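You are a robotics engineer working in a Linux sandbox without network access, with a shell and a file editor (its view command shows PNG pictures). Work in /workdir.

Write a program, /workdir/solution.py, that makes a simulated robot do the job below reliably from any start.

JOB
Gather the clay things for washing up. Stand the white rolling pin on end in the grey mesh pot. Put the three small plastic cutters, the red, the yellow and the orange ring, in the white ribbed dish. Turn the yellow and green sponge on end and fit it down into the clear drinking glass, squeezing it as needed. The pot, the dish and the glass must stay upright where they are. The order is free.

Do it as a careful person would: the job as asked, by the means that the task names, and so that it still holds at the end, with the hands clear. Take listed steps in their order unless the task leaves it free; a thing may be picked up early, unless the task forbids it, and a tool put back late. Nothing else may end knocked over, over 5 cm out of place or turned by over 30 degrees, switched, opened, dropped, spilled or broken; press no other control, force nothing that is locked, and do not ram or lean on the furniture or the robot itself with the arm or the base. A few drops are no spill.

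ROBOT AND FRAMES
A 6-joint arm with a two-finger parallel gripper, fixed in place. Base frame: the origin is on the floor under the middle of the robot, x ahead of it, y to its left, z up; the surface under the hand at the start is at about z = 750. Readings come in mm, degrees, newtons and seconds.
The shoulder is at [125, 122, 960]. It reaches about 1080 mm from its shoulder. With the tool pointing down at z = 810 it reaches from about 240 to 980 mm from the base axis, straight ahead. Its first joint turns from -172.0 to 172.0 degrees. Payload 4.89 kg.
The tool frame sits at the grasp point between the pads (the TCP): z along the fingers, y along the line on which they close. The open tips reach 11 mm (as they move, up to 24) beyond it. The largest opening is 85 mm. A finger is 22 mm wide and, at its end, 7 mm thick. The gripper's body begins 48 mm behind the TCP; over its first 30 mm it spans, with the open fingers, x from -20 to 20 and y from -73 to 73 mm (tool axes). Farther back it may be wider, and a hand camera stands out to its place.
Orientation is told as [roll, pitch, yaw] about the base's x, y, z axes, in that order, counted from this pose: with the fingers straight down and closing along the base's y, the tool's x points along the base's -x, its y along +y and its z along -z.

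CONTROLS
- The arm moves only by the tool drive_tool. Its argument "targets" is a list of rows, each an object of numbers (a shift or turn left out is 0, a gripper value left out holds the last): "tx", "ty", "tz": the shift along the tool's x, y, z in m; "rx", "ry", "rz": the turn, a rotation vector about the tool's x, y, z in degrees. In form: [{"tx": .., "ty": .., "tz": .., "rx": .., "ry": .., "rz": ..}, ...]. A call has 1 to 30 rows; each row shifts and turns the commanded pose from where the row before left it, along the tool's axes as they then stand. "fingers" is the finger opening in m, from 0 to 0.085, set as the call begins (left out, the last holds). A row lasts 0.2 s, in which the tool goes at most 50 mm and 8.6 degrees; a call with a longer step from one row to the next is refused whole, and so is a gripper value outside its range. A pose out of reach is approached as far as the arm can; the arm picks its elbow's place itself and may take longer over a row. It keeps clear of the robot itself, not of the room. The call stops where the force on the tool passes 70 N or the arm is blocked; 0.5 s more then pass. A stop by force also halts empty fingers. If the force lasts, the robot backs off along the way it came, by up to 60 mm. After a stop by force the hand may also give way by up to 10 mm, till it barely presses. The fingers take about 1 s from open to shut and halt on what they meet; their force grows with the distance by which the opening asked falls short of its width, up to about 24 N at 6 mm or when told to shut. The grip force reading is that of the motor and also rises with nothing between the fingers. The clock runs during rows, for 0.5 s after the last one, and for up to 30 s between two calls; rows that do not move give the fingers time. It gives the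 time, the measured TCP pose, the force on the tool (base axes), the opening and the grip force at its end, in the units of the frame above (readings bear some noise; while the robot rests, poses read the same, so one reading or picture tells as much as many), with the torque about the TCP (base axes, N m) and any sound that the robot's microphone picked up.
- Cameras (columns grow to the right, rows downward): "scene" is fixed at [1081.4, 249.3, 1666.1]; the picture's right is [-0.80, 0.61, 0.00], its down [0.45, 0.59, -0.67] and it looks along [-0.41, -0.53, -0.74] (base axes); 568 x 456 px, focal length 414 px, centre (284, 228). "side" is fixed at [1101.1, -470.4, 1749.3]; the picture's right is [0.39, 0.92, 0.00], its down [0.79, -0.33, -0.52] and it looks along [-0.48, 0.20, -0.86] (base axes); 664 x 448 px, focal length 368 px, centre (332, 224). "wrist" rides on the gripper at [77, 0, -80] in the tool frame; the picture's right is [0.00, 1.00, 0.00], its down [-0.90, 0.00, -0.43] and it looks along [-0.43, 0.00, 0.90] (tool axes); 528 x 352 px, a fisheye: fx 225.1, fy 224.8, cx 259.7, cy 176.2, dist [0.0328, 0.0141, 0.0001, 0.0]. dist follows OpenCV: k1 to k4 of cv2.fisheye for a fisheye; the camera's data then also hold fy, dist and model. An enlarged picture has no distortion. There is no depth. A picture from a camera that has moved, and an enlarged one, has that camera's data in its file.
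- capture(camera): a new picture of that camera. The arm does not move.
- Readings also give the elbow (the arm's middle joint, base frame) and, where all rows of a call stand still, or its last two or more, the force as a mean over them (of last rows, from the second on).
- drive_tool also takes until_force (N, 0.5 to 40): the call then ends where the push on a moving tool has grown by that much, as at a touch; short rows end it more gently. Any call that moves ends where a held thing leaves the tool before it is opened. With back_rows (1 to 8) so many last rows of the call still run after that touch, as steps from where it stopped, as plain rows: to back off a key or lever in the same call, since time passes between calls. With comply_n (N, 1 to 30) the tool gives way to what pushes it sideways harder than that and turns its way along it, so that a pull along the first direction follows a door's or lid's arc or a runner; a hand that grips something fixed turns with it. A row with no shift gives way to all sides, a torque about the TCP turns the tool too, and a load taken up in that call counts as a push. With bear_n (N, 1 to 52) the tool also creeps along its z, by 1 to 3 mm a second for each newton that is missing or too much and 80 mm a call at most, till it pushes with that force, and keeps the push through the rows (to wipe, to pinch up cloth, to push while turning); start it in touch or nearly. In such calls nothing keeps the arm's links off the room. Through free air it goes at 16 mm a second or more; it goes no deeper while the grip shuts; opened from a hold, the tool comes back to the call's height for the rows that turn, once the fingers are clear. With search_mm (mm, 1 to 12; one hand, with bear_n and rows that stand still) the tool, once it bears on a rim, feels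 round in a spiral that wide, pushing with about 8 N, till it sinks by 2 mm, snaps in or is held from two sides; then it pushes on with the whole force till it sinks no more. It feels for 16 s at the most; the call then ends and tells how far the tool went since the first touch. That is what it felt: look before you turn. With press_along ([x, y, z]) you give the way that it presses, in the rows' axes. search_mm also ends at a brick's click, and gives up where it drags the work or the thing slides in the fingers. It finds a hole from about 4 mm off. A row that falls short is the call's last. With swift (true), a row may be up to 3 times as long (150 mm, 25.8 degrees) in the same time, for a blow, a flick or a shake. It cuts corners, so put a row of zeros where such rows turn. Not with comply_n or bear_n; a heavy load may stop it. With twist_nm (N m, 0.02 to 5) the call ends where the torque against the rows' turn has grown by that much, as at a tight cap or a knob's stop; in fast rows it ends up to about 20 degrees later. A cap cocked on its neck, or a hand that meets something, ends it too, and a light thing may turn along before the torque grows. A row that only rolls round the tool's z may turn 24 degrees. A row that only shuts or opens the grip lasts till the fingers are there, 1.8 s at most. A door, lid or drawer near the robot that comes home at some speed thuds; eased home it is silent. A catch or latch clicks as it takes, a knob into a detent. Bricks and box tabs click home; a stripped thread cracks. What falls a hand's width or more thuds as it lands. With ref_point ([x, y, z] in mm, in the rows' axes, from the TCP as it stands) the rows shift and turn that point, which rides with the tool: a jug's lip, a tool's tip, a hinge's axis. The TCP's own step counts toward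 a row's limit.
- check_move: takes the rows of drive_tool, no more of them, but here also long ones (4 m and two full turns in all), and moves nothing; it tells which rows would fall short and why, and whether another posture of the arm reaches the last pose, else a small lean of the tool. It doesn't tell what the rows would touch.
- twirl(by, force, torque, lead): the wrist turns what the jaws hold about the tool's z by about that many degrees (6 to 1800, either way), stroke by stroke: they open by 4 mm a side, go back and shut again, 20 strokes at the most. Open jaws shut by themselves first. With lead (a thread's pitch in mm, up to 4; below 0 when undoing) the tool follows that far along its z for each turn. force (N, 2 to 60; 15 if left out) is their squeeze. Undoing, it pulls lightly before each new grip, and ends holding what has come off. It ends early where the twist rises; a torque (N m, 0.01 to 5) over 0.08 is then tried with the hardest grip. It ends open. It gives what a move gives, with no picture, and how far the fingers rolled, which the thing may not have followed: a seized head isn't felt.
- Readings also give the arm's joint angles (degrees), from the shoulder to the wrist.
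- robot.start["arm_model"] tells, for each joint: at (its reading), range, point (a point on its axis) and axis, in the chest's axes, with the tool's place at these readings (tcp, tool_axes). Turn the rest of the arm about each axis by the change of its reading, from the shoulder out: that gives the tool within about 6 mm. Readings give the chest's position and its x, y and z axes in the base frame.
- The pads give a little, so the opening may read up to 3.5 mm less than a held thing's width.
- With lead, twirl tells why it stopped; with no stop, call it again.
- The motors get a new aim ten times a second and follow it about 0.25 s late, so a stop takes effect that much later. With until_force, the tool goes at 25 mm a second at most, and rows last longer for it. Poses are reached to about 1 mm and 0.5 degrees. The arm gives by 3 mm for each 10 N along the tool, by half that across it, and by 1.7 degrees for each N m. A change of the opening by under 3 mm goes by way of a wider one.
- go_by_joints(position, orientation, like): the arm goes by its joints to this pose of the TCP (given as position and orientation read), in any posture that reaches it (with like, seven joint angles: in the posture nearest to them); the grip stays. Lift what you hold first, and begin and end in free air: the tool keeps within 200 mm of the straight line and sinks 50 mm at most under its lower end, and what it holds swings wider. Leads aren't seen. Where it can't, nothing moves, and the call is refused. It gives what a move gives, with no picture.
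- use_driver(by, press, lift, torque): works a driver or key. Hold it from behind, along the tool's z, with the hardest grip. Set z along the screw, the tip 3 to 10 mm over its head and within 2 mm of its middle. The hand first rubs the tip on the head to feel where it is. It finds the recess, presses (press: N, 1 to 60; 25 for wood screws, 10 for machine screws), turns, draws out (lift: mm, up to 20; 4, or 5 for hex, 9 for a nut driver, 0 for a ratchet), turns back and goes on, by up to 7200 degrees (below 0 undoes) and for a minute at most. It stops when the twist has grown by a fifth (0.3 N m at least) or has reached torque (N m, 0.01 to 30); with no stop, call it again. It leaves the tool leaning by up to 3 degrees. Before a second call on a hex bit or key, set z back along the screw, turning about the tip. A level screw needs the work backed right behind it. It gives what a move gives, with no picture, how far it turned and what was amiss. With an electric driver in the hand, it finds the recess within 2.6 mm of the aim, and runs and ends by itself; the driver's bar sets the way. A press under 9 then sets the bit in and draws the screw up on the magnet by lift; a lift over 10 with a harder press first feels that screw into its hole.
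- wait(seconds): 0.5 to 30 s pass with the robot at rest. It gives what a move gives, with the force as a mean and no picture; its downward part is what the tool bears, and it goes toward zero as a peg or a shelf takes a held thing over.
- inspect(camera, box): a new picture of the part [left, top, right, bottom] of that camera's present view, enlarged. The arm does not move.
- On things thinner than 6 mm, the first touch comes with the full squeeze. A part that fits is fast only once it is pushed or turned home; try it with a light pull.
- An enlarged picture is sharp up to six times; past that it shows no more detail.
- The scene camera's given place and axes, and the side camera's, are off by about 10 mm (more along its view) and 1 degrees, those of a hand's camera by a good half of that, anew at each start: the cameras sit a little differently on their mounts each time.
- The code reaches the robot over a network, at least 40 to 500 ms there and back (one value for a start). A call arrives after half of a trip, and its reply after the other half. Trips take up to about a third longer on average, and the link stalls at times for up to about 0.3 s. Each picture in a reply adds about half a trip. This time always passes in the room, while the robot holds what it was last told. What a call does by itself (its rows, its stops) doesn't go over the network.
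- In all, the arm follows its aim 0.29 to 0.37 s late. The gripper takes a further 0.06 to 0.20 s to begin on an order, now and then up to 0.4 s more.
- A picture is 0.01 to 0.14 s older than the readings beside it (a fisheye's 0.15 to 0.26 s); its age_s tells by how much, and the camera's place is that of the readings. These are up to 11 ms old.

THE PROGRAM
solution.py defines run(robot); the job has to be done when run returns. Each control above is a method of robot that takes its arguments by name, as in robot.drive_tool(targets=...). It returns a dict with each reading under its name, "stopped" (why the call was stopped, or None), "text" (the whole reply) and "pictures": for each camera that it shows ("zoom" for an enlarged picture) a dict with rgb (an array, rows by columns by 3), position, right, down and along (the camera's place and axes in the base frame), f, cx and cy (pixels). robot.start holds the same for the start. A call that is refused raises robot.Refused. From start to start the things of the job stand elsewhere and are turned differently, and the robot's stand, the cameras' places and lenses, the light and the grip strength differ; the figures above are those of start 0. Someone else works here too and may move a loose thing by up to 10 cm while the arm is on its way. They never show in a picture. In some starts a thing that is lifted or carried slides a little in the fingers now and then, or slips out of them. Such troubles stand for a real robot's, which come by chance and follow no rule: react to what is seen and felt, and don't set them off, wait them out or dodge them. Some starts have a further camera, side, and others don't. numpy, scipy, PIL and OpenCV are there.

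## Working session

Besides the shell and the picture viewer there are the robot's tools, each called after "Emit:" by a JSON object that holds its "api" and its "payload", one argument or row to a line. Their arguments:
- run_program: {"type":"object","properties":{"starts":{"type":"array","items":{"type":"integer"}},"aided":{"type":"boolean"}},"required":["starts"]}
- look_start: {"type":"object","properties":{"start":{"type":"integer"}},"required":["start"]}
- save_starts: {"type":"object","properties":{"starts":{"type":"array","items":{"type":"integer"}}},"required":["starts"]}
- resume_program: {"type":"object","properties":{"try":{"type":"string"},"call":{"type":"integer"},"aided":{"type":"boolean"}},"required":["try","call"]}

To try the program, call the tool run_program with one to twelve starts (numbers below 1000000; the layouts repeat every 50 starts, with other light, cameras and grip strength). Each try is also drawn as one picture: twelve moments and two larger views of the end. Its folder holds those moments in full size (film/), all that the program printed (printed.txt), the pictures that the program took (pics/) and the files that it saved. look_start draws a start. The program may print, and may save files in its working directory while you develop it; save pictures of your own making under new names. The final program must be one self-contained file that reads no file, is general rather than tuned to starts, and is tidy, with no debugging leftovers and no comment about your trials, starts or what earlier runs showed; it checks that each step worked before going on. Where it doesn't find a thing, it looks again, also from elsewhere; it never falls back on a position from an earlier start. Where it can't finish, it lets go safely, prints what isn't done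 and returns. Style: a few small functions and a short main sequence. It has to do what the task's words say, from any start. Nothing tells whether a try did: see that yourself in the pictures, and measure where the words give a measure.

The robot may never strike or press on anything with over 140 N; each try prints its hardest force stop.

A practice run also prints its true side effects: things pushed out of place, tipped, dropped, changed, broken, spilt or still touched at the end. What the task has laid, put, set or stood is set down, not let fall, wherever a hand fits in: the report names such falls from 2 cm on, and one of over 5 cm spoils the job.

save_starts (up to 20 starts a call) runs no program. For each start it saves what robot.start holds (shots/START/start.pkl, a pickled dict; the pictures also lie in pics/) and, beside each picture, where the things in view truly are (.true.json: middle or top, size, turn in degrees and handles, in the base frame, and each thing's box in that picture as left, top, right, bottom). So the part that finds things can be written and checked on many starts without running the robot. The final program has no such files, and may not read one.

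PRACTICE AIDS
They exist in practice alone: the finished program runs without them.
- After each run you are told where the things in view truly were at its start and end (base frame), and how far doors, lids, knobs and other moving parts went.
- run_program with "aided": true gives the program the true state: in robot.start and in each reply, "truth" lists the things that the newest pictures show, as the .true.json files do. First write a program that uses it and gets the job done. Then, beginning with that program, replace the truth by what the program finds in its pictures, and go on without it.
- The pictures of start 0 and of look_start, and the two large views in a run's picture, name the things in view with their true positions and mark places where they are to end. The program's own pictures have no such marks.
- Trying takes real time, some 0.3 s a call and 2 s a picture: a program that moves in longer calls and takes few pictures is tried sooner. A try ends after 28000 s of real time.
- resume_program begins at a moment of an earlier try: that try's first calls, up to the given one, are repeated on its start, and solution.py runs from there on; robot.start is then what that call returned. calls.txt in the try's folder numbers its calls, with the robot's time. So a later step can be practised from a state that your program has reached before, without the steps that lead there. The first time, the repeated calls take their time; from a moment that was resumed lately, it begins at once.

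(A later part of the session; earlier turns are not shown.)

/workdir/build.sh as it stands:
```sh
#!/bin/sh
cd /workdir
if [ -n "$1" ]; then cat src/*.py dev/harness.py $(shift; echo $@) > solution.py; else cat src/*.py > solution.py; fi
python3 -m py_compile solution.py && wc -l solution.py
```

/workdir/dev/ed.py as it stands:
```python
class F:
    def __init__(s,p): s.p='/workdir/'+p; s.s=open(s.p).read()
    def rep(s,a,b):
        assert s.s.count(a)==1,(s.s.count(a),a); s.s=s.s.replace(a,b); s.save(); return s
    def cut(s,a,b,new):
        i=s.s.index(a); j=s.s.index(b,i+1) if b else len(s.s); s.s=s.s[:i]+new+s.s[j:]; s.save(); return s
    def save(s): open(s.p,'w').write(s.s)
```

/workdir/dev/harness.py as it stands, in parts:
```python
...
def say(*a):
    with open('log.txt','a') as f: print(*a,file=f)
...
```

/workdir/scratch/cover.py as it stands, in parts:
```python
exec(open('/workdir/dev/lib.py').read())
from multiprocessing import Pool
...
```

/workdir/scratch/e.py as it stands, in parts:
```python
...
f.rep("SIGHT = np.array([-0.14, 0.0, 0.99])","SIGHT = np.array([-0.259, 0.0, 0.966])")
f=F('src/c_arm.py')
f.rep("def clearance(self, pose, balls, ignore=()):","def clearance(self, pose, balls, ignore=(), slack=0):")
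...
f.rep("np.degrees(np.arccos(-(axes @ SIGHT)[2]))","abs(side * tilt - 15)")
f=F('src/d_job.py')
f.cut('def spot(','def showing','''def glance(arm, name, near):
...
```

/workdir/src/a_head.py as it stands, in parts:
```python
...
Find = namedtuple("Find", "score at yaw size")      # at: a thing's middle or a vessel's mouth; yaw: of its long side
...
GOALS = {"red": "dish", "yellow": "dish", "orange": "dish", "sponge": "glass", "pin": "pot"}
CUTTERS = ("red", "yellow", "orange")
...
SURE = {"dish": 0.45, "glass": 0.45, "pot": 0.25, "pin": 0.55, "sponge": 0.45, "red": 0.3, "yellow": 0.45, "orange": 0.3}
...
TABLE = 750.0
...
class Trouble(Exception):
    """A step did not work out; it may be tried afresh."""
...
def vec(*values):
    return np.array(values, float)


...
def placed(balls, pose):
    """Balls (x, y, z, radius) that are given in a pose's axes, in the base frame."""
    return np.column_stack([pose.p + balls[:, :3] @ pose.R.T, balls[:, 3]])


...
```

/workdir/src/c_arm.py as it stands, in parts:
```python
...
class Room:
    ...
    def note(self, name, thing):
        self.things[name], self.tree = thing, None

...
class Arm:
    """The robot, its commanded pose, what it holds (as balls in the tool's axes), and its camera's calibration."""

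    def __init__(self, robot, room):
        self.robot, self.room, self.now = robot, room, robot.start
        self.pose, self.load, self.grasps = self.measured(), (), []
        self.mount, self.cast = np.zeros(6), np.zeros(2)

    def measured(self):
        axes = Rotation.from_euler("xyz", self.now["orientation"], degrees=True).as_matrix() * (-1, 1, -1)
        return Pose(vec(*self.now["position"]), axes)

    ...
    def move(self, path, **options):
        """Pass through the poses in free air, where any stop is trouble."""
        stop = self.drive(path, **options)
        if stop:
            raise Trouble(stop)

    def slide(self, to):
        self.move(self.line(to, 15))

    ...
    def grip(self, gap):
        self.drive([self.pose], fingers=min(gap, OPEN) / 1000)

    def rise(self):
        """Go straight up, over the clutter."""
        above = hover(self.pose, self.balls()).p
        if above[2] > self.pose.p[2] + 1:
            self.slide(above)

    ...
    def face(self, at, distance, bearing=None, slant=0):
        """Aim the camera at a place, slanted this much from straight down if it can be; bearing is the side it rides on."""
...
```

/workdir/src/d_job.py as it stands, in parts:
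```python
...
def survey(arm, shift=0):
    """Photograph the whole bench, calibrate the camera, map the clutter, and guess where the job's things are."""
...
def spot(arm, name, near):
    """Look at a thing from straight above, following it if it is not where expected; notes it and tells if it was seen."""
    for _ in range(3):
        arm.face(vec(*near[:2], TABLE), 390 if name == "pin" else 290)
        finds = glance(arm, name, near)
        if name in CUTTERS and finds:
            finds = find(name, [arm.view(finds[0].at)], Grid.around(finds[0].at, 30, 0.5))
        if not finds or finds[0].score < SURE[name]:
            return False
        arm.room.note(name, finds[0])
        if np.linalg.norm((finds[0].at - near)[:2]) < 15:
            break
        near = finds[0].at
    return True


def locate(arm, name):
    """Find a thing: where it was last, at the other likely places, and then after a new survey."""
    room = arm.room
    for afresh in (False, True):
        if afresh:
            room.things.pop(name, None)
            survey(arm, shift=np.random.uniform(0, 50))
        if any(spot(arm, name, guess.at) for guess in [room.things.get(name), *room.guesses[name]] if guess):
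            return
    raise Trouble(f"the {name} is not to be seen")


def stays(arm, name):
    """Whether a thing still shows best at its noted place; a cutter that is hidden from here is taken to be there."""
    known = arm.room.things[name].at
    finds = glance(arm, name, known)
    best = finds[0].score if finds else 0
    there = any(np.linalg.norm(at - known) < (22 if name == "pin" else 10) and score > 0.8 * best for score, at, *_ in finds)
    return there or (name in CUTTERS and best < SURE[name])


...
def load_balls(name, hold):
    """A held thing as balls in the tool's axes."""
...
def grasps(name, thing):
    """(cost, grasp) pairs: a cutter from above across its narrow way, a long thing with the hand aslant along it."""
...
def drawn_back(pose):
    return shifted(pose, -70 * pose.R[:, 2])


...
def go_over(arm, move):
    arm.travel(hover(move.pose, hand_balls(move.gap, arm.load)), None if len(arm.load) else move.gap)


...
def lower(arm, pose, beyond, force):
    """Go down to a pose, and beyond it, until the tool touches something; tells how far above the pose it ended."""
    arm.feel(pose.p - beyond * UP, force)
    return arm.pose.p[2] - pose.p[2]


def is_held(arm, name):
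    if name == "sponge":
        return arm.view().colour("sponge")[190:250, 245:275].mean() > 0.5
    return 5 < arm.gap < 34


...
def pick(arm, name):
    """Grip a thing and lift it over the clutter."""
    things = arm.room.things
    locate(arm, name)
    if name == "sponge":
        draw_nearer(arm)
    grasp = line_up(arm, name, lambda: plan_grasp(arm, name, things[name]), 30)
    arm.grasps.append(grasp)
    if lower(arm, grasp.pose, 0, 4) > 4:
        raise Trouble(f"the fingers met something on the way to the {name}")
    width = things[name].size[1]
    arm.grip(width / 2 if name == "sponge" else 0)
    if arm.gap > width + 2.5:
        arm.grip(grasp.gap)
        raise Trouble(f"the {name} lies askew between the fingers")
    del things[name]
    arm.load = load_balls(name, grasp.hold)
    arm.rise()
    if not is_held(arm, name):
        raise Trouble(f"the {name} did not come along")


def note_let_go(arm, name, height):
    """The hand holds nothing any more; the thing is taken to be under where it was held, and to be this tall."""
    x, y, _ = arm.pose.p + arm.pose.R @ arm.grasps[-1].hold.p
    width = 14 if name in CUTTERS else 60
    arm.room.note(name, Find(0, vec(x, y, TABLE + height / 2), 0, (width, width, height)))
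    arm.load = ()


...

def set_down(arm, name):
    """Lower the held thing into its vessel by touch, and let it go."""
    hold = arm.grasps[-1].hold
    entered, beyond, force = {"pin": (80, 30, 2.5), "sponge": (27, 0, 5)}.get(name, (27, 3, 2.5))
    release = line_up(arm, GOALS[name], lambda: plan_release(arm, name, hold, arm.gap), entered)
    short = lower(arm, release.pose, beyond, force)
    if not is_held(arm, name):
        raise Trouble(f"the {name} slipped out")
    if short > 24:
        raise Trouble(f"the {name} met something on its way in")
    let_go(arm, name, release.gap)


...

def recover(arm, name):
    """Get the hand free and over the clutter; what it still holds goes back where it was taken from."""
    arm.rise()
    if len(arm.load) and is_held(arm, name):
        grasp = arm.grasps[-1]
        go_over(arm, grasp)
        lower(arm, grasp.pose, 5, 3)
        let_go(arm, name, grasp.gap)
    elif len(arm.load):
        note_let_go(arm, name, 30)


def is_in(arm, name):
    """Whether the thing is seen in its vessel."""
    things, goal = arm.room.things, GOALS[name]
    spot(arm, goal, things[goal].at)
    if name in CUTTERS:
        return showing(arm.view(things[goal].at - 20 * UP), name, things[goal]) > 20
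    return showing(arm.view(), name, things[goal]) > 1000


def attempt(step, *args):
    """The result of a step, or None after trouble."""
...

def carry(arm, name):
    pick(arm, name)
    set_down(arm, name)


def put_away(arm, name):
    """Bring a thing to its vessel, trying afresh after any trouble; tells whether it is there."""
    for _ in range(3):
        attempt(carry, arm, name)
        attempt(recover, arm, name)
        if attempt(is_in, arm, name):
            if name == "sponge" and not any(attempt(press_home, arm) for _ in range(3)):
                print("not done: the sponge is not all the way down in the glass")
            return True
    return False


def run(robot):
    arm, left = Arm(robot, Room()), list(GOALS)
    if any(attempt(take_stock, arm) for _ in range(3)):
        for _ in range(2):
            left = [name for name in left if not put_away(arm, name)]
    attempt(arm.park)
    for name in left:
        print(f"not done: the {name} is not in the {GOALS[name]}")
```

```bash
cd /workdir && cat dev/harness.py dev/drop.py && cat > scratch/e6.py <<'EOF'
import sys; sys.path.insert(0,'/workdir/dev')
from ed import F
d=F('src/d_job.py')
d.rep('''    for _ in range(3):
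        arm.face(vec(*near[:2], TABLE), 390''','''    for look in range(3):
        arm.face(vec(*near[:2], TABLE), 390''')
d.rep('''        if not finds or finds[0].score < SURE[name]:
            return False
''','''        if not finds or finds[0].score < SURE[name]:
            return look > 0
''')
d.rep('''    """Find a thing: where it was last, at the other likely places, and then after a new survey."""''',
'''    """Find a thing: where it was last, at the other likely places, and then, with an empty hand, after a new survey."""''')
d.rep('''        if afresh:
            room.things.pop(name, None)
''','''        if afresh and not arm.held:
''')
d.rep('''a cutter that is hidden from here is taken to be there''','''one that is hidden from here is taken to be there''')
d.rep('''return there or (name in CUTTERS and best < SURE[name])''','''return there or best < SURE[name]''')
d.rep('width + 2.5','width + 4')
d.rep('None if len(arm.load) else move.gap','None if arm.held else move.gap')
d.rep('''def is_held(arm, name):
    if name == "sponge":''','''def still_holds(arm):
    if arm.held == "sponge":''')
d.rep('''    arm.load = load_balls(name, grasp.hold)
    arm.rise()
    if not is_held(arm, name):''','''    arm.held, arm.load = name, load_balls(name, grasp.hold)
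    arm.rise()
    if not still_holds(arm):''')
d.cut('def note_let_go','def set_down','''def note_let_go(arm, height):
    """The hand holds nothing any more; the thing is taken to be under where it was held, and to be this tall."""
    x, y, _ = arm.pose.p + arm.pose.R @ arm.grasps[-1].hold.p
    width = 14 if arm.held in CUTTERS else 60
    arm.room.note(arm.held, Find(0, vec(x, y, TABLE + height / 2), 0, (width, width, height)))
    arm.held, arm.load = None, ()


def let_go(arm, gap):
    """Open the fingers, draw them back from a long thing along their length, and rise."""
    is_long = arm.held not in CUTTERS
    arm.grip(gap)
    note_let_go(arm, np.max(placed(arm.load, arm.pose)[:, 2:].sum(axis=1)) - TABLE)
    if is_long:
        arm.slide(drawn_back(arm.pose).p)
    arm.rise()


''')
d.rep('''    if not is_held(arm, name):
        raise Trouble(f"the {name} slipped out")''','''    if not still_holds(arm):
        raise Trouble(f"the {name} slipped out")''')
d.rep('let_go(arm, name, release.gap)','let_go(arm, release.gap)')
d.cut('def recover','def is_in','''def free_hand(arm):
    """Get the hand empty and over the clutter; what it still holds goes back where it was taken from."""
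    arm.rise()
    if arm.held and still_holds(arm):
        grasp = arm.grasps[-1]
        go_over(arm, grasp)
        lower(arm, grasp.pose, 5, 3)
        let_go(arm, grasp.gap)
    elif arm.held:
        note_let_go(arm, 30)


''')
d.rep('''    things, goal = arm.room.things, GOALS[name]
    spot(''','''    things, goal = arm.room.things, GOALS[name]
    free_hand(arm)
    spot(''')
d.rep('''def carry(arm, name):
''','''def carry(arm, name):
    free_hand(arm)
''')
d.rep('''        attempt(recover, arm, name)
''','')
d.rep('''            return True
    return False
''','''            return True
        attempt(locate, arm, GOALS[name])
    return False
''')
d.rep('''    attempt(arm.park)
''','''    attempt(free_hand, arm)
    attempt(arm.park)
''')
c=F('src/c_arm.py')
c.rep('''what it holds (as balls in the tool's axes), and its camera's calibration."""''','''what it holds (by name, and as balls in the tool's axes), and its camera's calibration."""''')
c.rep('self.pose, self.load, self.grasps = self.measured(), (), []','self.pose, self.held, self.load, self.grasps = self.measured(), None, (), []')
EOF
python3 scratch/e6.py; grep -n "is_held\|recover\|let_go" src/*.py dev/harness.py dev/drop.py tools/* scratch/cover.py dev/lib.py
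```

```text
# ======== dev harness
import pickle, time, traceback
NAMES={'pin':'rolling pin','pot':'tool pot','red':'red dot cutter','yellow':'yellow dot cutter','orange':'orange ring cutter','dish':'sorting dish','sponge':'sponge','glass':'rinse glass'}
LOG=[]; TRUTH={}; STATE={}
def say(*a):
    with open('log.txt','a') as f: print(*a,file=f)
def inhand(r):
    a=STATE.get('arm')
    if not a or not len(a.load) or 'position' not in r: return
    R=Rotation.from_euler("xyz", r["orientation"], degrees=True).as_matrix()*(-1,1,-1); h=a.grasps[-1].hold
    for t in r.get('truth') or []:
        if t['name'] in [NAMES[n] for n in GOALS] and np.linalg.norm(np.subtract(t['centre'],r['position']))<70 and (t['name'] in('sponge','rolling pin'))==(len(a.load)>1):
            d=(np.subtract(t['centre'],r['position'])@R-h.p); ax=None
            if t['name']=='sponge':
                c=np.array(t['corners']); ax=unit(max((c[1]-c[0],c[2]-c[1]),key=np.linalg.norm))
            if t['name']=='rolling pin':
                s_=np.clip((t['foot_top_z'][1]-t['foot_top_z'][0]),28,226.7); e=np.arcsin(s_/226.7)-np.arctan2(28,225); ax=None; extra=f'elev {np.degrees(e):.0f} vs {abs(np.degrees(np.arcsin((R@h.R)[2,0]))):.0f}'
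            else: extra='' if ax is None else f'ax {np.round(ax@R@h.R,2)}'
            if np.linalg.norm(d-STATE.get('d',1e3))>2.5 or t['name'] in('sponge','rolling pin'): say('      inhand',t['name'],np.round(d@h.R,1),extra); STATE['d']=d
class Spy:
    def __init__(s,robot):
        s.robot=robot; s.start=robot.start; s.Refused=robot.Refused; s.n=0; s.t=time.process_time(); s.seen(robot.start)
    def seen(s,r):
        for t in r.get('truth') or []:
            old=TRUTH.get(t['name']); TRUTH[t['name']]=t
            if t['name'] in NAMES.values() and (old is None or np.linalg.norm(np.subtract(old['centre'],t['centre']))>3):
                say('      truth',t['name'],t['centre'],t.get('yaw'),t.get('tilt'),t.get('foot_top_z',t.get('top_z')))
    def __getattr__(s,k):
        def f(**kw):
            cpu=time.process_time()-s.t
            r=getattr(s.robot,k)(**kw); s.n+=1; s.t=time.process_time()
            o={a:b for a,b in kw.items() if a!='targets'}
            if k=='drive_tool':
                say(s.n,f"t{r['clock']} cpu{cpu:.1f} rows{len(kw['targets'])}",o or '',r['position'],np.round(r['orientation']).astype(int).tolist(),'F',r['ft_force'],'gap',r['finger_gap'],r['finger_force'],(r['stopped'] or '')[:70],'SHORT' if 'out of reach' in r['text'] else '',r.get('sound') or '')
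            else: say(s.n,k,o,f'cpu{cpu:.1f}')
            STATE['n']=s.n; s.seen(r); inhand(r); return r
        return f
_view=Arm.view
def view(self,*a,**k):
    v=_view(self,*a,**k); LOG.append(dict(n=STATE['n'],picture=v.picture,hand=v.hand,tool=self.measured(),gap=self.gap,truth=dict(TRUTH),load=self.load,tag=STATE.get('tag'))); STATE['arm']=self; return v
Arm.view=view
def brief(x):
    if isinstance(x,Find): return f'Find({x.score:.2f} {np.round(x.at,1)} y{x.yaw:.0f} {None if x.size is None else np.round(x.size,1)})'
    if isinstance(x,Pose): return f'Pose({np.round(x.p,1)} z{np.round(x.R[:,2],2)} x{np.round(x.R[:,0],2)})'
    if isinstance(x,(list,tuple)): return '['+' '.join(brief(y) for y in x[:3])+']'
    if isinstance(x,(int,np.integer)): return str(x)
    if isinstance(x,np.ndarray): return str(np.round(x,1)) if x.size<8 else 'array'
    if isinstance(x,(float,np.floating)): return f'{x:.2f}'
    return str(x) if isinstance(x,(str,int,bool,np.bool_,type(None))) else '_'
def traced(name):
    if name not in globals(): return
    g=globals()[name]
    def f(*a,**k):
        STATE['tag']=(name,[x for x in a if isinstance(x,str)])
        try:
            STATE['depth']=STATE.get('depth',0)+name.startswith('plan')
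            try: r=g(*a,**k)
            finally: STATE['depth']-=name.startswith('plan')
        except Trouble as e:
            say('  !!',name,[x for x in a if isinstance(x,str)],e); raise
        say('  >>',name,*[x for x in a if isinstance(x,str)],'=',brief(r),brief(a[0].room.things.get(a[1])) if name=='spot' else '') if not (name.startswith('plan') and STATE.get('depth')) else 0; return r
    globals()[name]=f
for _n in 'find_bench calibrate colour_cast plan_grasp plan_release showing in_hand is_in is_held press_home draw_nearer plan_drag put_away spot glance stays line_up lower travel'.split(): traced(_n)
_run=run
def run(robot):
    try: _run(Spy(robot))
    except Exception: traceback.print_exc(); say(traceback.format_exc())
    a=STATE.get('arm')
    if a: pickle.dump(dict(log=LOG,truth=TRUTH,mount=a.mount,cast=a.cast,bench=a.room.bench,things={k:tuple(v) for k,v in a.room.things.items()}) if not [l.update(tool=tuple(l['tool'])) for l in LOG] is None else 0,open('log.pkl','wb'))

# ======== dev only: let each thing fall once on its way
_drive=Arm.drive; DROPPED=set()
def drive(self,path,**o):
    name=[n for n in GOALS if n not in self.room.things]
    turning=len(path)>2 and np.linalg.norm((path[-1].p-path[0].p)[:2])>30
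    if len(self.load) and not o and turning and name and name[0] not in DROPPED:
        DROPPED.add(name[0]); rng=np.random.default_rng(int(abs(self.mount[0])*1000)+len(DROPPED)); k=max(1,int(len(path)*rng.uniform(0.1,0.75)))
        _drive(self,path[:k]); g=self.gap; say('  !! DROP',name[0],k,len(path)); self.grip(g+(35 if name[0]=='sponge' else 8)); self.grip(16 if name[0]=='sponge' else 0)
        return 'the held thing left the tool'
    return _drive(self,path,**o)
Arm.drive=drive
src/d_job.py:262:def note_let_go(arm, height):
src/d_job.py:270:def let_go(arm, gap):
src/d_job.py:274:    note_let_go(arm, np.max(placed(arm.load, arm.pose)[:, 2:].sum(axis=1)) - TABLE)
src/d_job.py:290:    let_go(arm, release.gap)
src/d_job.py:309:        let_go(arm, grasp.gap)
src/d_job.py:311:        note_let_go(arm, 30)
dev/harness.py:65:for _n in 'find_bench calibrate colour_cast plan_grasp plan_release showing in_hand is_in is_held press_home draw_nearer plan_drag put_away spot glance stays line_up lower travel'.split(): traced(_n)
tools/slides.py:8:        m=re.match(r'  >> is_held (\w+) = True',l)
tools/sumry:3:for d in /workdir/runs/$1_*; do echo "== $(basename $d)"; grep ">> showing\|>> press_home\|>> plan_drag\|!! [a-z_]* \|= False" $d/log.txt | grep -v "is_held\|spot glass = False" | awk '{printf "%s %s %s %s %s; ",$2,$3,$4,$5,($2=="plan_drag"?$6:"")}' | sed 's/showing //g; s/ = /=/g' | cut -c1-600; echo; done
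```

```bash
cd /workdir && python3 - <<'EOF'
import sys; sys.path.insert(0,'dev')
from ed import F
h=F('dev/harness.py')
h.rep("is_in is_held press_home","is_in still_holds press_home")
h.rep("say('  >>',name,*[x","say('  >>',name if name!='still_holds' else 'is_held '+str(a[0].held),*[x")
EOF
./build.sh dev && cp solution.py scratch/dev_026.py; cat tools/scan.py
```

```text
1054 solution.py
import re,glob,sys,numpy as np
for f in sorted(glob.glob(f'/workdir/runs/{sys.argv[1]}_*/log.txt')):
    L=open(f).read().split('\n'); out=[]; sc={}; last=''
    for i,l in enumerate(L):
        m=re.match(r'  >> spot (\w+) = True Find\(([\d.]+)',l)
        if m: sc.setdefault(m[1][:2],[]).append(float(m[2]))
        m=re.match(r'  >> line_up (\w+)',l)
        if m: last=m[1]
        m=re.match(r'  >> lower = ([-\d.]+)',l)
        if m:
            p=[x for x in L[:i] if re.match(r'\d+ t',x)][-1]
            if 'stopped' in p or abs(float(m[1]))>3.5: out.append(f"{last[:2]}:{float(m[1]):.0f}({np.linalg.norm(eval(re.search(r'F (\[.*?\])',p)[1])):.0f}N)")
        if '!!' in l or 'stays' in l and 'False' in l or 'plan_drag' in l: out.append(l.strip()[3:50])
        if re.match(r'\d+ t',l):
            tail=l.split('gap')[1].split(None,2)[2:] 
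            if tail and re.search('thud|click|crack|SHORT',l): out.append(l.split()[0]+' '+l[-40:])
        m=re.match(r'\s+inhand (sponge|rolling pin) \[(.*?)\]',l)
        if m and 'gap 70' not in [x for x in L[:i] if re.match(r'\d+ t',x)][-1] and 'gap 69' not in [x for x in L[:i] if re.match(r'\d+ t',x)][-1]:
            d=np.array(m[2].split(),float); e=re.search(r'elev (-?\d+) vs (\d+)',l)
            if np.linalg.norm(d)>7 or e and int(e[2])<60 and abs(int(e[1])-int(e[2]))>5: out.append(l.strip()[7:])
    print(f.split('/')[3],' '.join(f'{k}{min(v):.2f}' for k,v in sc.items()),'|','; '.join(out))
```

Emit:
{"api": "run_program", "payload": {
  "starts": [50,71,72,74,76,77],
  "aided": true
}}

```text
start 50: the program ran to its end; ended at 329 s after 140 calls; force stops 0; side effects: none; picture: runs/026_start50/film.png
truly, at the start (base frame, mm): rolling pin middle [469.0, -459.0, 764.0], turned 41.0 degrees; tool pot middle [304.0, -512.0, 799.0], turned 10.0 degrees; red dot cutter middle [474.0, -293.0, 756.0], turned -90.0 degrees; sorting dish middle [993.0, -324.0, 773.0], turned -70.0 degrees; yellow dot cutter middle [481.0, -316.0, 756.0], turned -105.0 degrees; orange ring cutter middle [430.0, -331.0, 755.0], turned 100.0 degrees; sponge middle [803.0, 84.0, 766.0]; rinse glass middle [850.0, -57.0, 796.0], turned 122.0 degrees; clear bead tray middle [476.0, 61.0, 753.0], turned -90.0 degrees; large white clay bead middle [480.0, 34.0, 753.0], turned -90.0 degrees; pink clay bead middle [468.0, 45.0, 753.0], turned 30.0 degrees; cream clay bead middle [500.0, 18.0, 753.0], turned -30.0 degrees; cream clay bead middle [488.0, 18.0, 753.0], turned -70.0 degrees; cream clay bead middle [467.0, 31.0, 753.0], turned -10.0 degrees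; pink clay bead middle [454.0, 41.0, 753.0], turned -80.0 degrees; cream clay bead middle [443.0, 50.0, 753.0], turned -40.0 degrees
truly, at the end (base frame, mm): rolling pin middle [305.0, -511.0, 866.0], turned -2.0 degrees; tool pot middle [304.0, -512.0, 799.0], turned 10.0 degrees; red dot cutter middle [1015.0, -338.0, 764.0], turned -32.0 degrees; sorting dish middle [993.0, -324.0, 773.0], turned -69.0 degrees; yellow dot cutter middle [980.0, -328.0, 765.0], turned 179.0 degrees; orange ring cutter middle [1008.0, -324.0, 766.0], turned -151.0 degrees; sponge middle [850.0, -57.0, 809.0]; rinse glass middle [850.0, -57.0, 796.0], turned 122.0 degrees; resin jar lid middle [665.0, -300.0, 801.0], turned -98.0 degrees; dark purple clay offcut middle [536.0, -253.0, 775.0]; resin jar middle [665.0, -300.0, 776.0], turned -98.0 degrees; white baked pendant middle [624.0, -216.0, 752.0], turned -110.0 degrees; white baked pendant middle [617.0, -175.0, 752.0], turned -80.0 degrees; wrapped purple clay block middle [542.0, -261.0, 760.0], turned -86.0 degrees; oblong lilac clay lump middle [530.0, -173.0, 756.0]; pink clay lump middle [533.0, -132.0, 759.0]
truly, parts that move: dial turns from 0 (shut) to 355 (open) degrees: 0 at the start, 0 to 0 on the way, 0 at the end; UV lamp start key slides from 0 (shut) to 2 (open) mm: -0 at the start, -0 to -0 on the way, -0 at the end; UV lamp drawer slides from 0 (shut) to 85 (open) mm: 0 at the start, 0 to 0 on the way, 0 at the end; pliers handle turns from 0 (shut) to 14 (open) degrees: -0 at the start, -0 to -0 on the way, -0 at the end

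start 71: the program ran to its end; ended at 316 s after 149 calls; force stops 0; side effects: none; picture: runs/026_start71/film.png
truly, at the start (base frame, mm): rolling pin middle [619.0, -509.0, 764.0], turned 41.0 degrees; tool pot middle [480.0, -510.0, 799.0], turned -90.0 degrees; red dot cutter middle [624.0, -343.0, 756.0], turned -90.0 degrees; sorting dish middle [972.0, -222.0, 773.0], turned -49.0 degrees; yellow dot cutter middle [631.0, -366.0, 756.0], turned -105.0 degrees; orange ring cutter middle [566.0, -335.0, 755.0], turned -21.0 degrees; sponge middle [815.0, 44.0, 766.0]; rinse glass middle [965.0, 9.0, 796.0], turned 131.0 degrees
truly, at the end (base frame, mm): rolling pin middle [478.0, -511.0, 866.0], turned -100.0 degrees; tool pot middle [480.0, -510.0, 799.0], turned -90.0 degrees; red dot cutter middle [981.0, -240.0, 764.0], turned -59.0 degrees; sorting dish middle [972.0, -222.0, 773.0], turned -49.0 degrees; yellow dot cutter middle [961.0, -217.0, 764.0], turned -116.0 degrees; orange ring cutter middle [989.0, -212.0, 763.0], turned -78.0 degrees; sponge middle [965.0, 9.0, 809.0]; rinse glass middle [965.0, 9.0, 796.0], turned 131.0 degrees; ochre clay lump middle [621.0, -189.0, 758.0]; plain black clay disc middle [570.0, -167.0, 758.0]; plain black clay disc middle [556.0, -181.0, 758.0]; plain black clay disc middle [556.0, -166.0, 758.0]; plain black clay disc middle [570.0, -152.0, 758.0]; plain black clay disc middle [542.0, -180.0, 758.0]; crumpled violet clay lump middle [664.0, -198.0, 758.0]; plain black clay disc middle [543.0, -164.0, 758.0]
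truly, parts that move: UV lamp start key slides from 0 (shut) to 2 (open) mm: -0 at the start, -0 to -0 on the way, -0 at the end; UV lamp drawer slides from 0 (shut) to 85 (open) mm: 0 at the start, 0 to 0 on the way, 0 at the end; pliers handle turns from 0 (shut) to 14 (open) degrees: -0 at the start, -0 to -0 on the way, -0 at the end

start 72: the program ran to its end; ended at 302 s after 135 calls; force stops 0; side effects: none; picture: runs/026_start72/film.png
truly, at the start (base frame, mm): rolling pin middle [519.0, -459.0, 764.0], turned 41.0 degrees; tool pot middle [369.0, -478.0, 799.0], turned 91.0 degrees; red dot cutter middle [524.0, -293.0, 756.0], turned -90.0 degrees; sorting dish middle [904.0, -242.0, 773.0], turned 41.0 degrees; yellow dot cutter middle [531.0, -316.0, 756.0], turned -105.0 degrees; orange ring cutter middle [359.0, -280.0, 755.0], turned -132.0 degrees; sponge middle [750.0, 122.0, 766.0]; rinse glass middle [915.0, -60.0, 796.0], turned 33.0 degrees; pink clay lump middle [583.0, -132.0, 759.0]; crumpled violet clay lump middle [564.0, -148.0, 758.0]; dark purple clay offcut middle [586.0, -253.0, 775.0]; oblong lilac clay lump middle [580.0, -173.0, 756.0]; black clay bar middle [626.0, -60.0, 758.0]; tan clay lump middle [557.0, -76.0, 757.0]; ochre clay lump middle [521.0, -139.0, 758.0]; resin jar lid middle [715.0, -300.0, 801.0], turned -98.0 degrees
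truly, at the end (base frame, mm): rolling pin middle [371.0, -479.0, 866.0], turned -66.0 degrees; tool pot middle [369.0, -478.0, 799.0], turned 91.0 degrees; red dot cutter middle [912.0, -258.0, 764.0], turned -60.0 degrees; sorting dish middle [904.0, -242.0, 773.0], turned 41.0 degrees; yellow dot cutter middle [896.0, -229.0, 764.0], turned -146.0 degrees; orange ring cutter middle [919.0, -235.0, 763.0], turned -6.0 degrees; sponge middle [915.0, -59.0, 810.0]; rinse glass middle [915.0, -60.0, 796.0], turned 33.0 degrees; dark purple clay offcut middle [586.0, -253.0, 775.0]; resin jar lid middle [715.0, -300.0, 801.0], turned -98.0 degrees; oblong lilac clay lump middle [580.0, -173.0, 756.0]; wrapped purple clay block middle [592.0, -261.0, 760.0], turned -86.0 degrees; crumpled violet clay lump middle [564.0, -148.0, 758.0]; pink clay lump middle [583.0, -132.0, 759.0]; white baked pendant middle [667.0, -175.0, 752.0], turned -80.0 degrees; white baked pendant middle [674.0, -216.0, 752.0], turned -110.0 degrees
truly, parts that move: dial turns from 0 (shut) to 355 (open) degrees: 0 at the start, 0 to 0 on the way, 0 at the end; UV lamp start key slides from 0 (shut) to 2 (open) mm: -0 at the start, -0 to -0 on the way, -0 at the end; UV lamp drawer slides from 0 (shut) to 85 (open) mm: 0 at the start, 0 to 0 on the way, 0 at the end; pliers handle turns from 0 (shut) to 14 (open) degrees: -0 at the start, -0 to -0 on the way, -0 at the end

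start 74: the program ran to its end; ended at 324 s after 136 calls; force stops 0; side effects: none; picture: runs/026_start74/film.png
truly, at the start (base frame, mm): rolling pin middle [619.0, -459.0, 764.0], turned 41.0 degrees; tool pot middle [480.0, -460.0, 799.0], turned -90.0 degrees; red dot cutter middle [624.0, -293.0, 756.0], turned -90.0 degrees; sorting dish middle [1028.0, 7.0, 773.0], turned 90.0 degrees; yellow dot cutter middle [631.0, -316.0, 756.0], turned -105.0 degrees; orange ring cutter middle [558.0, -289.0, 755.0], turned 144.0 degrees; sponge middle [920.0, 31.0, 766.0]; rinse glass middle [1045.0, -189.0, 796.0], turned 0.0 degrees; clay scale tare button middle [554.0, 280.0, 769.0], slid to -0.0 (shut 0.0, open 2.0); pink clay bead middle [618.0, 45.0, 753.0], turned 30.0 degrees; clear bead tray middle [626.0, 61.0, 753.0], turned -90.0 degrees
truly, at the end (base frame, mm): rolling pin middle [480.0, -461.0, 866.0], turned 73.0 degrees; tool pot middle [480.0, -460.0, 799.0], turned -90.0 degrees; red dot cutter middle [1032.0, 2.0, 764.0], turned -111.0 degrees; sorting dish middle [1028.0, 7.0, 773.0], turned 90.0 degrees; yellow dot cutter middle [1016.0, 8.0, 764.0], turned -87.0 degrees; orange ring cutter middle [1045.0, 18.0, 763.0], turned -113.0 degrees; sponge middle [1045.0, -189.0, 810.0]; rinse glass middle [1045.0, -189.0, 796.0], turned 0.0 degrees; dark purple clay offcut middle [686.0, -253.0, 775.0]; ochre clay lump middle [621.0, -139.0, 758.0]; crumpled violet clay lump middle [664.0, -148.0, 758.0]; oblong lilac clay lump middle [680.0, -172.0, 756.0]; plain black clay disc middle [542.0, -130.0, 758.0]; plain black clay disc middle [556.0, -116.0, 758.0]; wrapped purple clay block middle [692.0, -261.0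, 760.0], turned -86.0 degrees; pink clay lump middle [683.0, -132.0, 759.0]
truly, parts that move: clay scale tare button slides from 0 (shut) to 2 (open) mm: -0 at the start, -0 to -0 on the way, -0 at the end; dial turns from 0 (shut) to 355 (open) degrees: 0 at the start, 0 to 0 on the way, 0 at the end; UV lamp start key slides from 0 (shut) to 2 (open) mm: -0 at the start, -0 to -0 on the way, -0 at the end; UV lamp drawer slides from 0 (shut) to 85 (open) mm: 0 at the start, 0 to 0 on the way, 0 at the end; pliers handle turns from 0 (shut) to 14 (open) degrees: -0 at the start, -0 to -0 on the way, -0 at the end

start 76: the program ran to its end; ended at 324 s after 143 calls; force stops 0; side effects: none; picture: runs/026_start76/film.png
truly, at the start (base frame, mm): rolling pin middle [519.0, -459.0, 764.0], turned 41.0 degrees; tool pot middle [356.0, -439.0, 799.0], turned 0.0 degrees; red dot cutter middle [524.0, -293.0, 756.0], turned -90.0 degrees; sorting dish middle [929.0, -296.0, 773.0], turned 163.0 degrees; yellow dot cutter middle [531.0, -316.0, 756.0], turned -105.0 degrees; orange ring cutter middle [452.0, -304.0, 755.0], turned -118.0 degrees; sponge middle [953.0, 132.0, 766.0]; rinse glass middle [925.0, -104.0, 796.0], turned 113.0 degrees; oval steel scraper middle [395.0, -351.0, 752.0], turned 8.0 degrees; black clay patty middle [396.0, -307.0, 753.0]
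truly, at the end (base frame, mm): rolling pin middle [356.0, -439.0, 866.0], turned -86.0 degrees; tool pot middle [356.0, -439.0, 799.0], turned 0.0 degrees; red dot cutter middle [935.0, -312.0, 764.0], turned -59.0 degrees; sorting dish middle [929.0, -296.0, 773.0], turned 163.0 degrees; yellow dot cutter middle [920.0, -292.0, 764.0], turned -116.0 degrees; orange ring cutter middle [947.0, -287.0, 763.0], turned -32.0 degrees; sponge middle [925.0, -105.0, 809.0]; rinse glass middle [925.0, -104.0, 796.0], turned 113.0 degrees; dark purple clay offcut middle [586.0, -253.0, 775.0]; resin jar lid middle [715.0, -300.0, 801.0], turned -98.0 degrees; oblong lilac clay lump middle [580.0, -173.0, 756.0]; wrapped purple clay block middle [592.0, -261.0, 760.0], turned -86.0 degrees; crumpled violet clay lump middle [564.0, -148.0, 758.0]; pink clay lump middle [583.0, -132.0, 759.0]; white baked pendant middle [667.0, -175.0, 752.0], turned -80.0 degrees; white baked pendant middle [674.0, -216.0, 752.0], turned -110.0 degrees
truly, parts that move: dial turns from 0 (shut) to 355 (open) degrees: 0 at the start, 0 to 0 on the way, 0 at the end; UV lamp start key slides from 0 (shut) to 2 (open) mm: -0 at the start, -0 to -0 on the way, -0 at the end; UV lamp drawer slides from 0 (shut) to 85 (open) mm: 0 at the start, 0 to 0 on the way, 0 at the end; pliers handle turns from 0 (shut) to 14 (open) degrees: -0 at the start, -0 to -0 on the way, -0 at the end

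start 77: the program ran to its end; ended at 337 s after 150 calls; force stops 0; side effects: none; picture: runs/026_start77/film.png
truly, at the start (base frame, mm): rolling pin middle [469.0, -359.0, 764.0], turned 41.0 degrees; tool pot middle [308.0, -383.0, 799.0], turned 77.0 degrees; red dot cutter middle [474.0, -193.0, 756.0], turned -90.0 degrees; sorting dish middle [949.0, -224.0, 773.0], turned 8.0 degrees; yellow dot cutter middle [481.0, -216.0, 756.0], turned -105.0 degrees; orange ring cutter middle [446.0, -226.0, 755.0], turned -55.0 degrees; sponge middle [931.0, 218.0, 766.0]; rinse glass middle [774.0, 43.0, 796.0], turned -52.0 degrees; clay scale tare button middle [404.0, 380.0, 769.0], slid to -0.0 (shut 0.0, open 2.0); clear bead tray middle [476.0, 161.0, 753.0], turned -90.0 degrees; clay scale middle [490.0, 435.0, 759.0], turned -90.0 degrees; large white clay block middle [477.0, 68.0, 762.0]; baked white round middle [631.0, 136.0, 751.0], turned -90.0 degrees; baked white round middle [616.0, 112.0, 751.0], turned -90.0 degrees; small clear tub middle [521.0, 55.0, 758.0], turned -125.0 degrees; findings jar lid middle [755.0, 358.0, 801.0], turned -98.0 degrees
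truly, at the end (base frame, mm): rolling pin middle [308.0, -384.0, 866.0], turned -117.0 degrees; tool pot middle [308.0, -383.0, 799.0], turned 77.0 degrees; red dot cutter middle [963.0, -215.0, 764.0], turned -150.0 degrees; sorting dish middle [949.0, -224.0, 773.0], turned 8.0 degrees; yellow dot cutter middle [938.0, -222.0, 764.0], turned -88.0 degrees; orange ring cutter middle [959.0, -240.0, 763.0], turned 39.0 degrees; sponge middle [774.0, 43.0, 809.0]; rinse glass middle [774.0, 43.0, 796.0], turned -52.0 degrees; resin jar lid middle [665.0, -200.0, 801.0], turned -98.0 degrees; UV lamp start key middle [725.0, -335.0, 824.0], slid to -0.0 (shut 0.0, open 2.0); dark purple clay offcut middle [536.0, -153.0, 775.0]; resin jar middle [665.0, -200.0, 776.0], turned -98.0 degrees; wrapped purple clay block middle [542.0, -161.0, 760.0], turned -86.0 degrees; resin brush middle [595.0, -270.0, 755.0], turned 88.0 degrees; white baked pendant middle [624.0, -116.0, 752.0], turned -110.0 degrees; lid of the box for ear hooks middle [712.0, -138.0, 759.0], turned -58.0 degrees
truly, parts that move: clay scale tare button slides from 0 (shut) to 2 (open) mm: -0 at the start, -0 to -0 on the way, -0 at the end; sheeter thickness dial turns from 0 (shut) to 100 (open) degrees: 0 at the start, 0 to 0 on the way, 0 at the end; UV lamp start key slides from 0 (shut) to 2 (open) mm: -0 at the start, -0 to -0 on the way, -0 at the end; dial turns from 0 (shut) to 355 (open) degrees: 0 at the start, 0 to 0 on the way, 0 at the end; UV lamp drawer slides from 0 (shut) to 85 (open) mm: 0 at the start, 0 to 0 on the way, 0 at the end; pliers handle turns from 0 (shut) to 14 (open) degrees: -0 at the start, -0 to -0 on the way, -0 at the end
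```

```bash
cd /workdir; python3 tools/scan.py 026; tools/sumry 026; cat runs/026_*/printed.txt | head -30
```

```text
026_start50 di0.80 gl0.66 po0.41 re0.79 ye0.97 or0.83 sp0.84 pi0.81 | di:-0(1N); di:10(1N); po:3(1N)
026_start71 di0.79 gl0.63 po0.39 re0.84 ye0.97 or0.75 sp0.90 pi0.84 | di:-0(0N); di:-4(1N); stays orange = False; di:12(1N); po:-1(1N)
026_start72 di0.80 gl0.64 po0.39 re0.69 ye0.97 or0.80 sp0.87 pi0.80 | di:1(0N); di:0(1N); di:12(1N); po:0(0N)
026_start74 di0.80 gl0.77 po0.41 re0.70 ye0.97 or0.75 sp0.88 pi0.81 | di:1(1N); di:1(1N); di:10(1N); po:-1(1N)
026_start76 di0.80 gl0.68 po0.37 re0.81 ye0.97 or0.87 sp0.87 pi0.80 | di:1(1N); di:12(1N); plan_drag = [40.  0.  0.]; po:-0(1N)
026_start77 di0.80 gl0.70 po0.30 re0.71 ye0.97 or0.75 sp0.91 pi0.83 | di:1(1N); stays orange = False; di:13(1N); po:2(2N)
== 026_start50
red=127.00 ; yellow=166.16 ; orange=215.29 ; sponge=2152.43 ; press_home=True  ; pin=1919.47 ; 

== 026_start71
red=121.96 ; yellow=161.79 ; stays orange=False ; orange=121.77 ; sponge=2359.11 ; press_home=True  ; pin=1701.27 ; 

== 026_start72
red=120.34 ; yellow=158.33 ; orange=117.77 ; sponge=2367.04 ; press_home=True  ; pin=2052.89 ; 

== 026_start74
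red=157.90 ; yellow=163.46 ; orange=121.02 ; sponge=2301.74 ; press_home=True  ; pin=1617.58 ; 

== 026_start76
red=119.55 ; yellow=168.61 ; orange=124.92 ; plan_drag=[40. 0. 0.]; sponge=2274.80 ; press_home=True  ; pin=1873.64 ; 

== 026_start77
red=122.15 ; yellow=170.50 ; stays orange=False ; orange=122.87 ; sponge=2258.55 ; press_home=True  ; pin=1852.31 ; 
```

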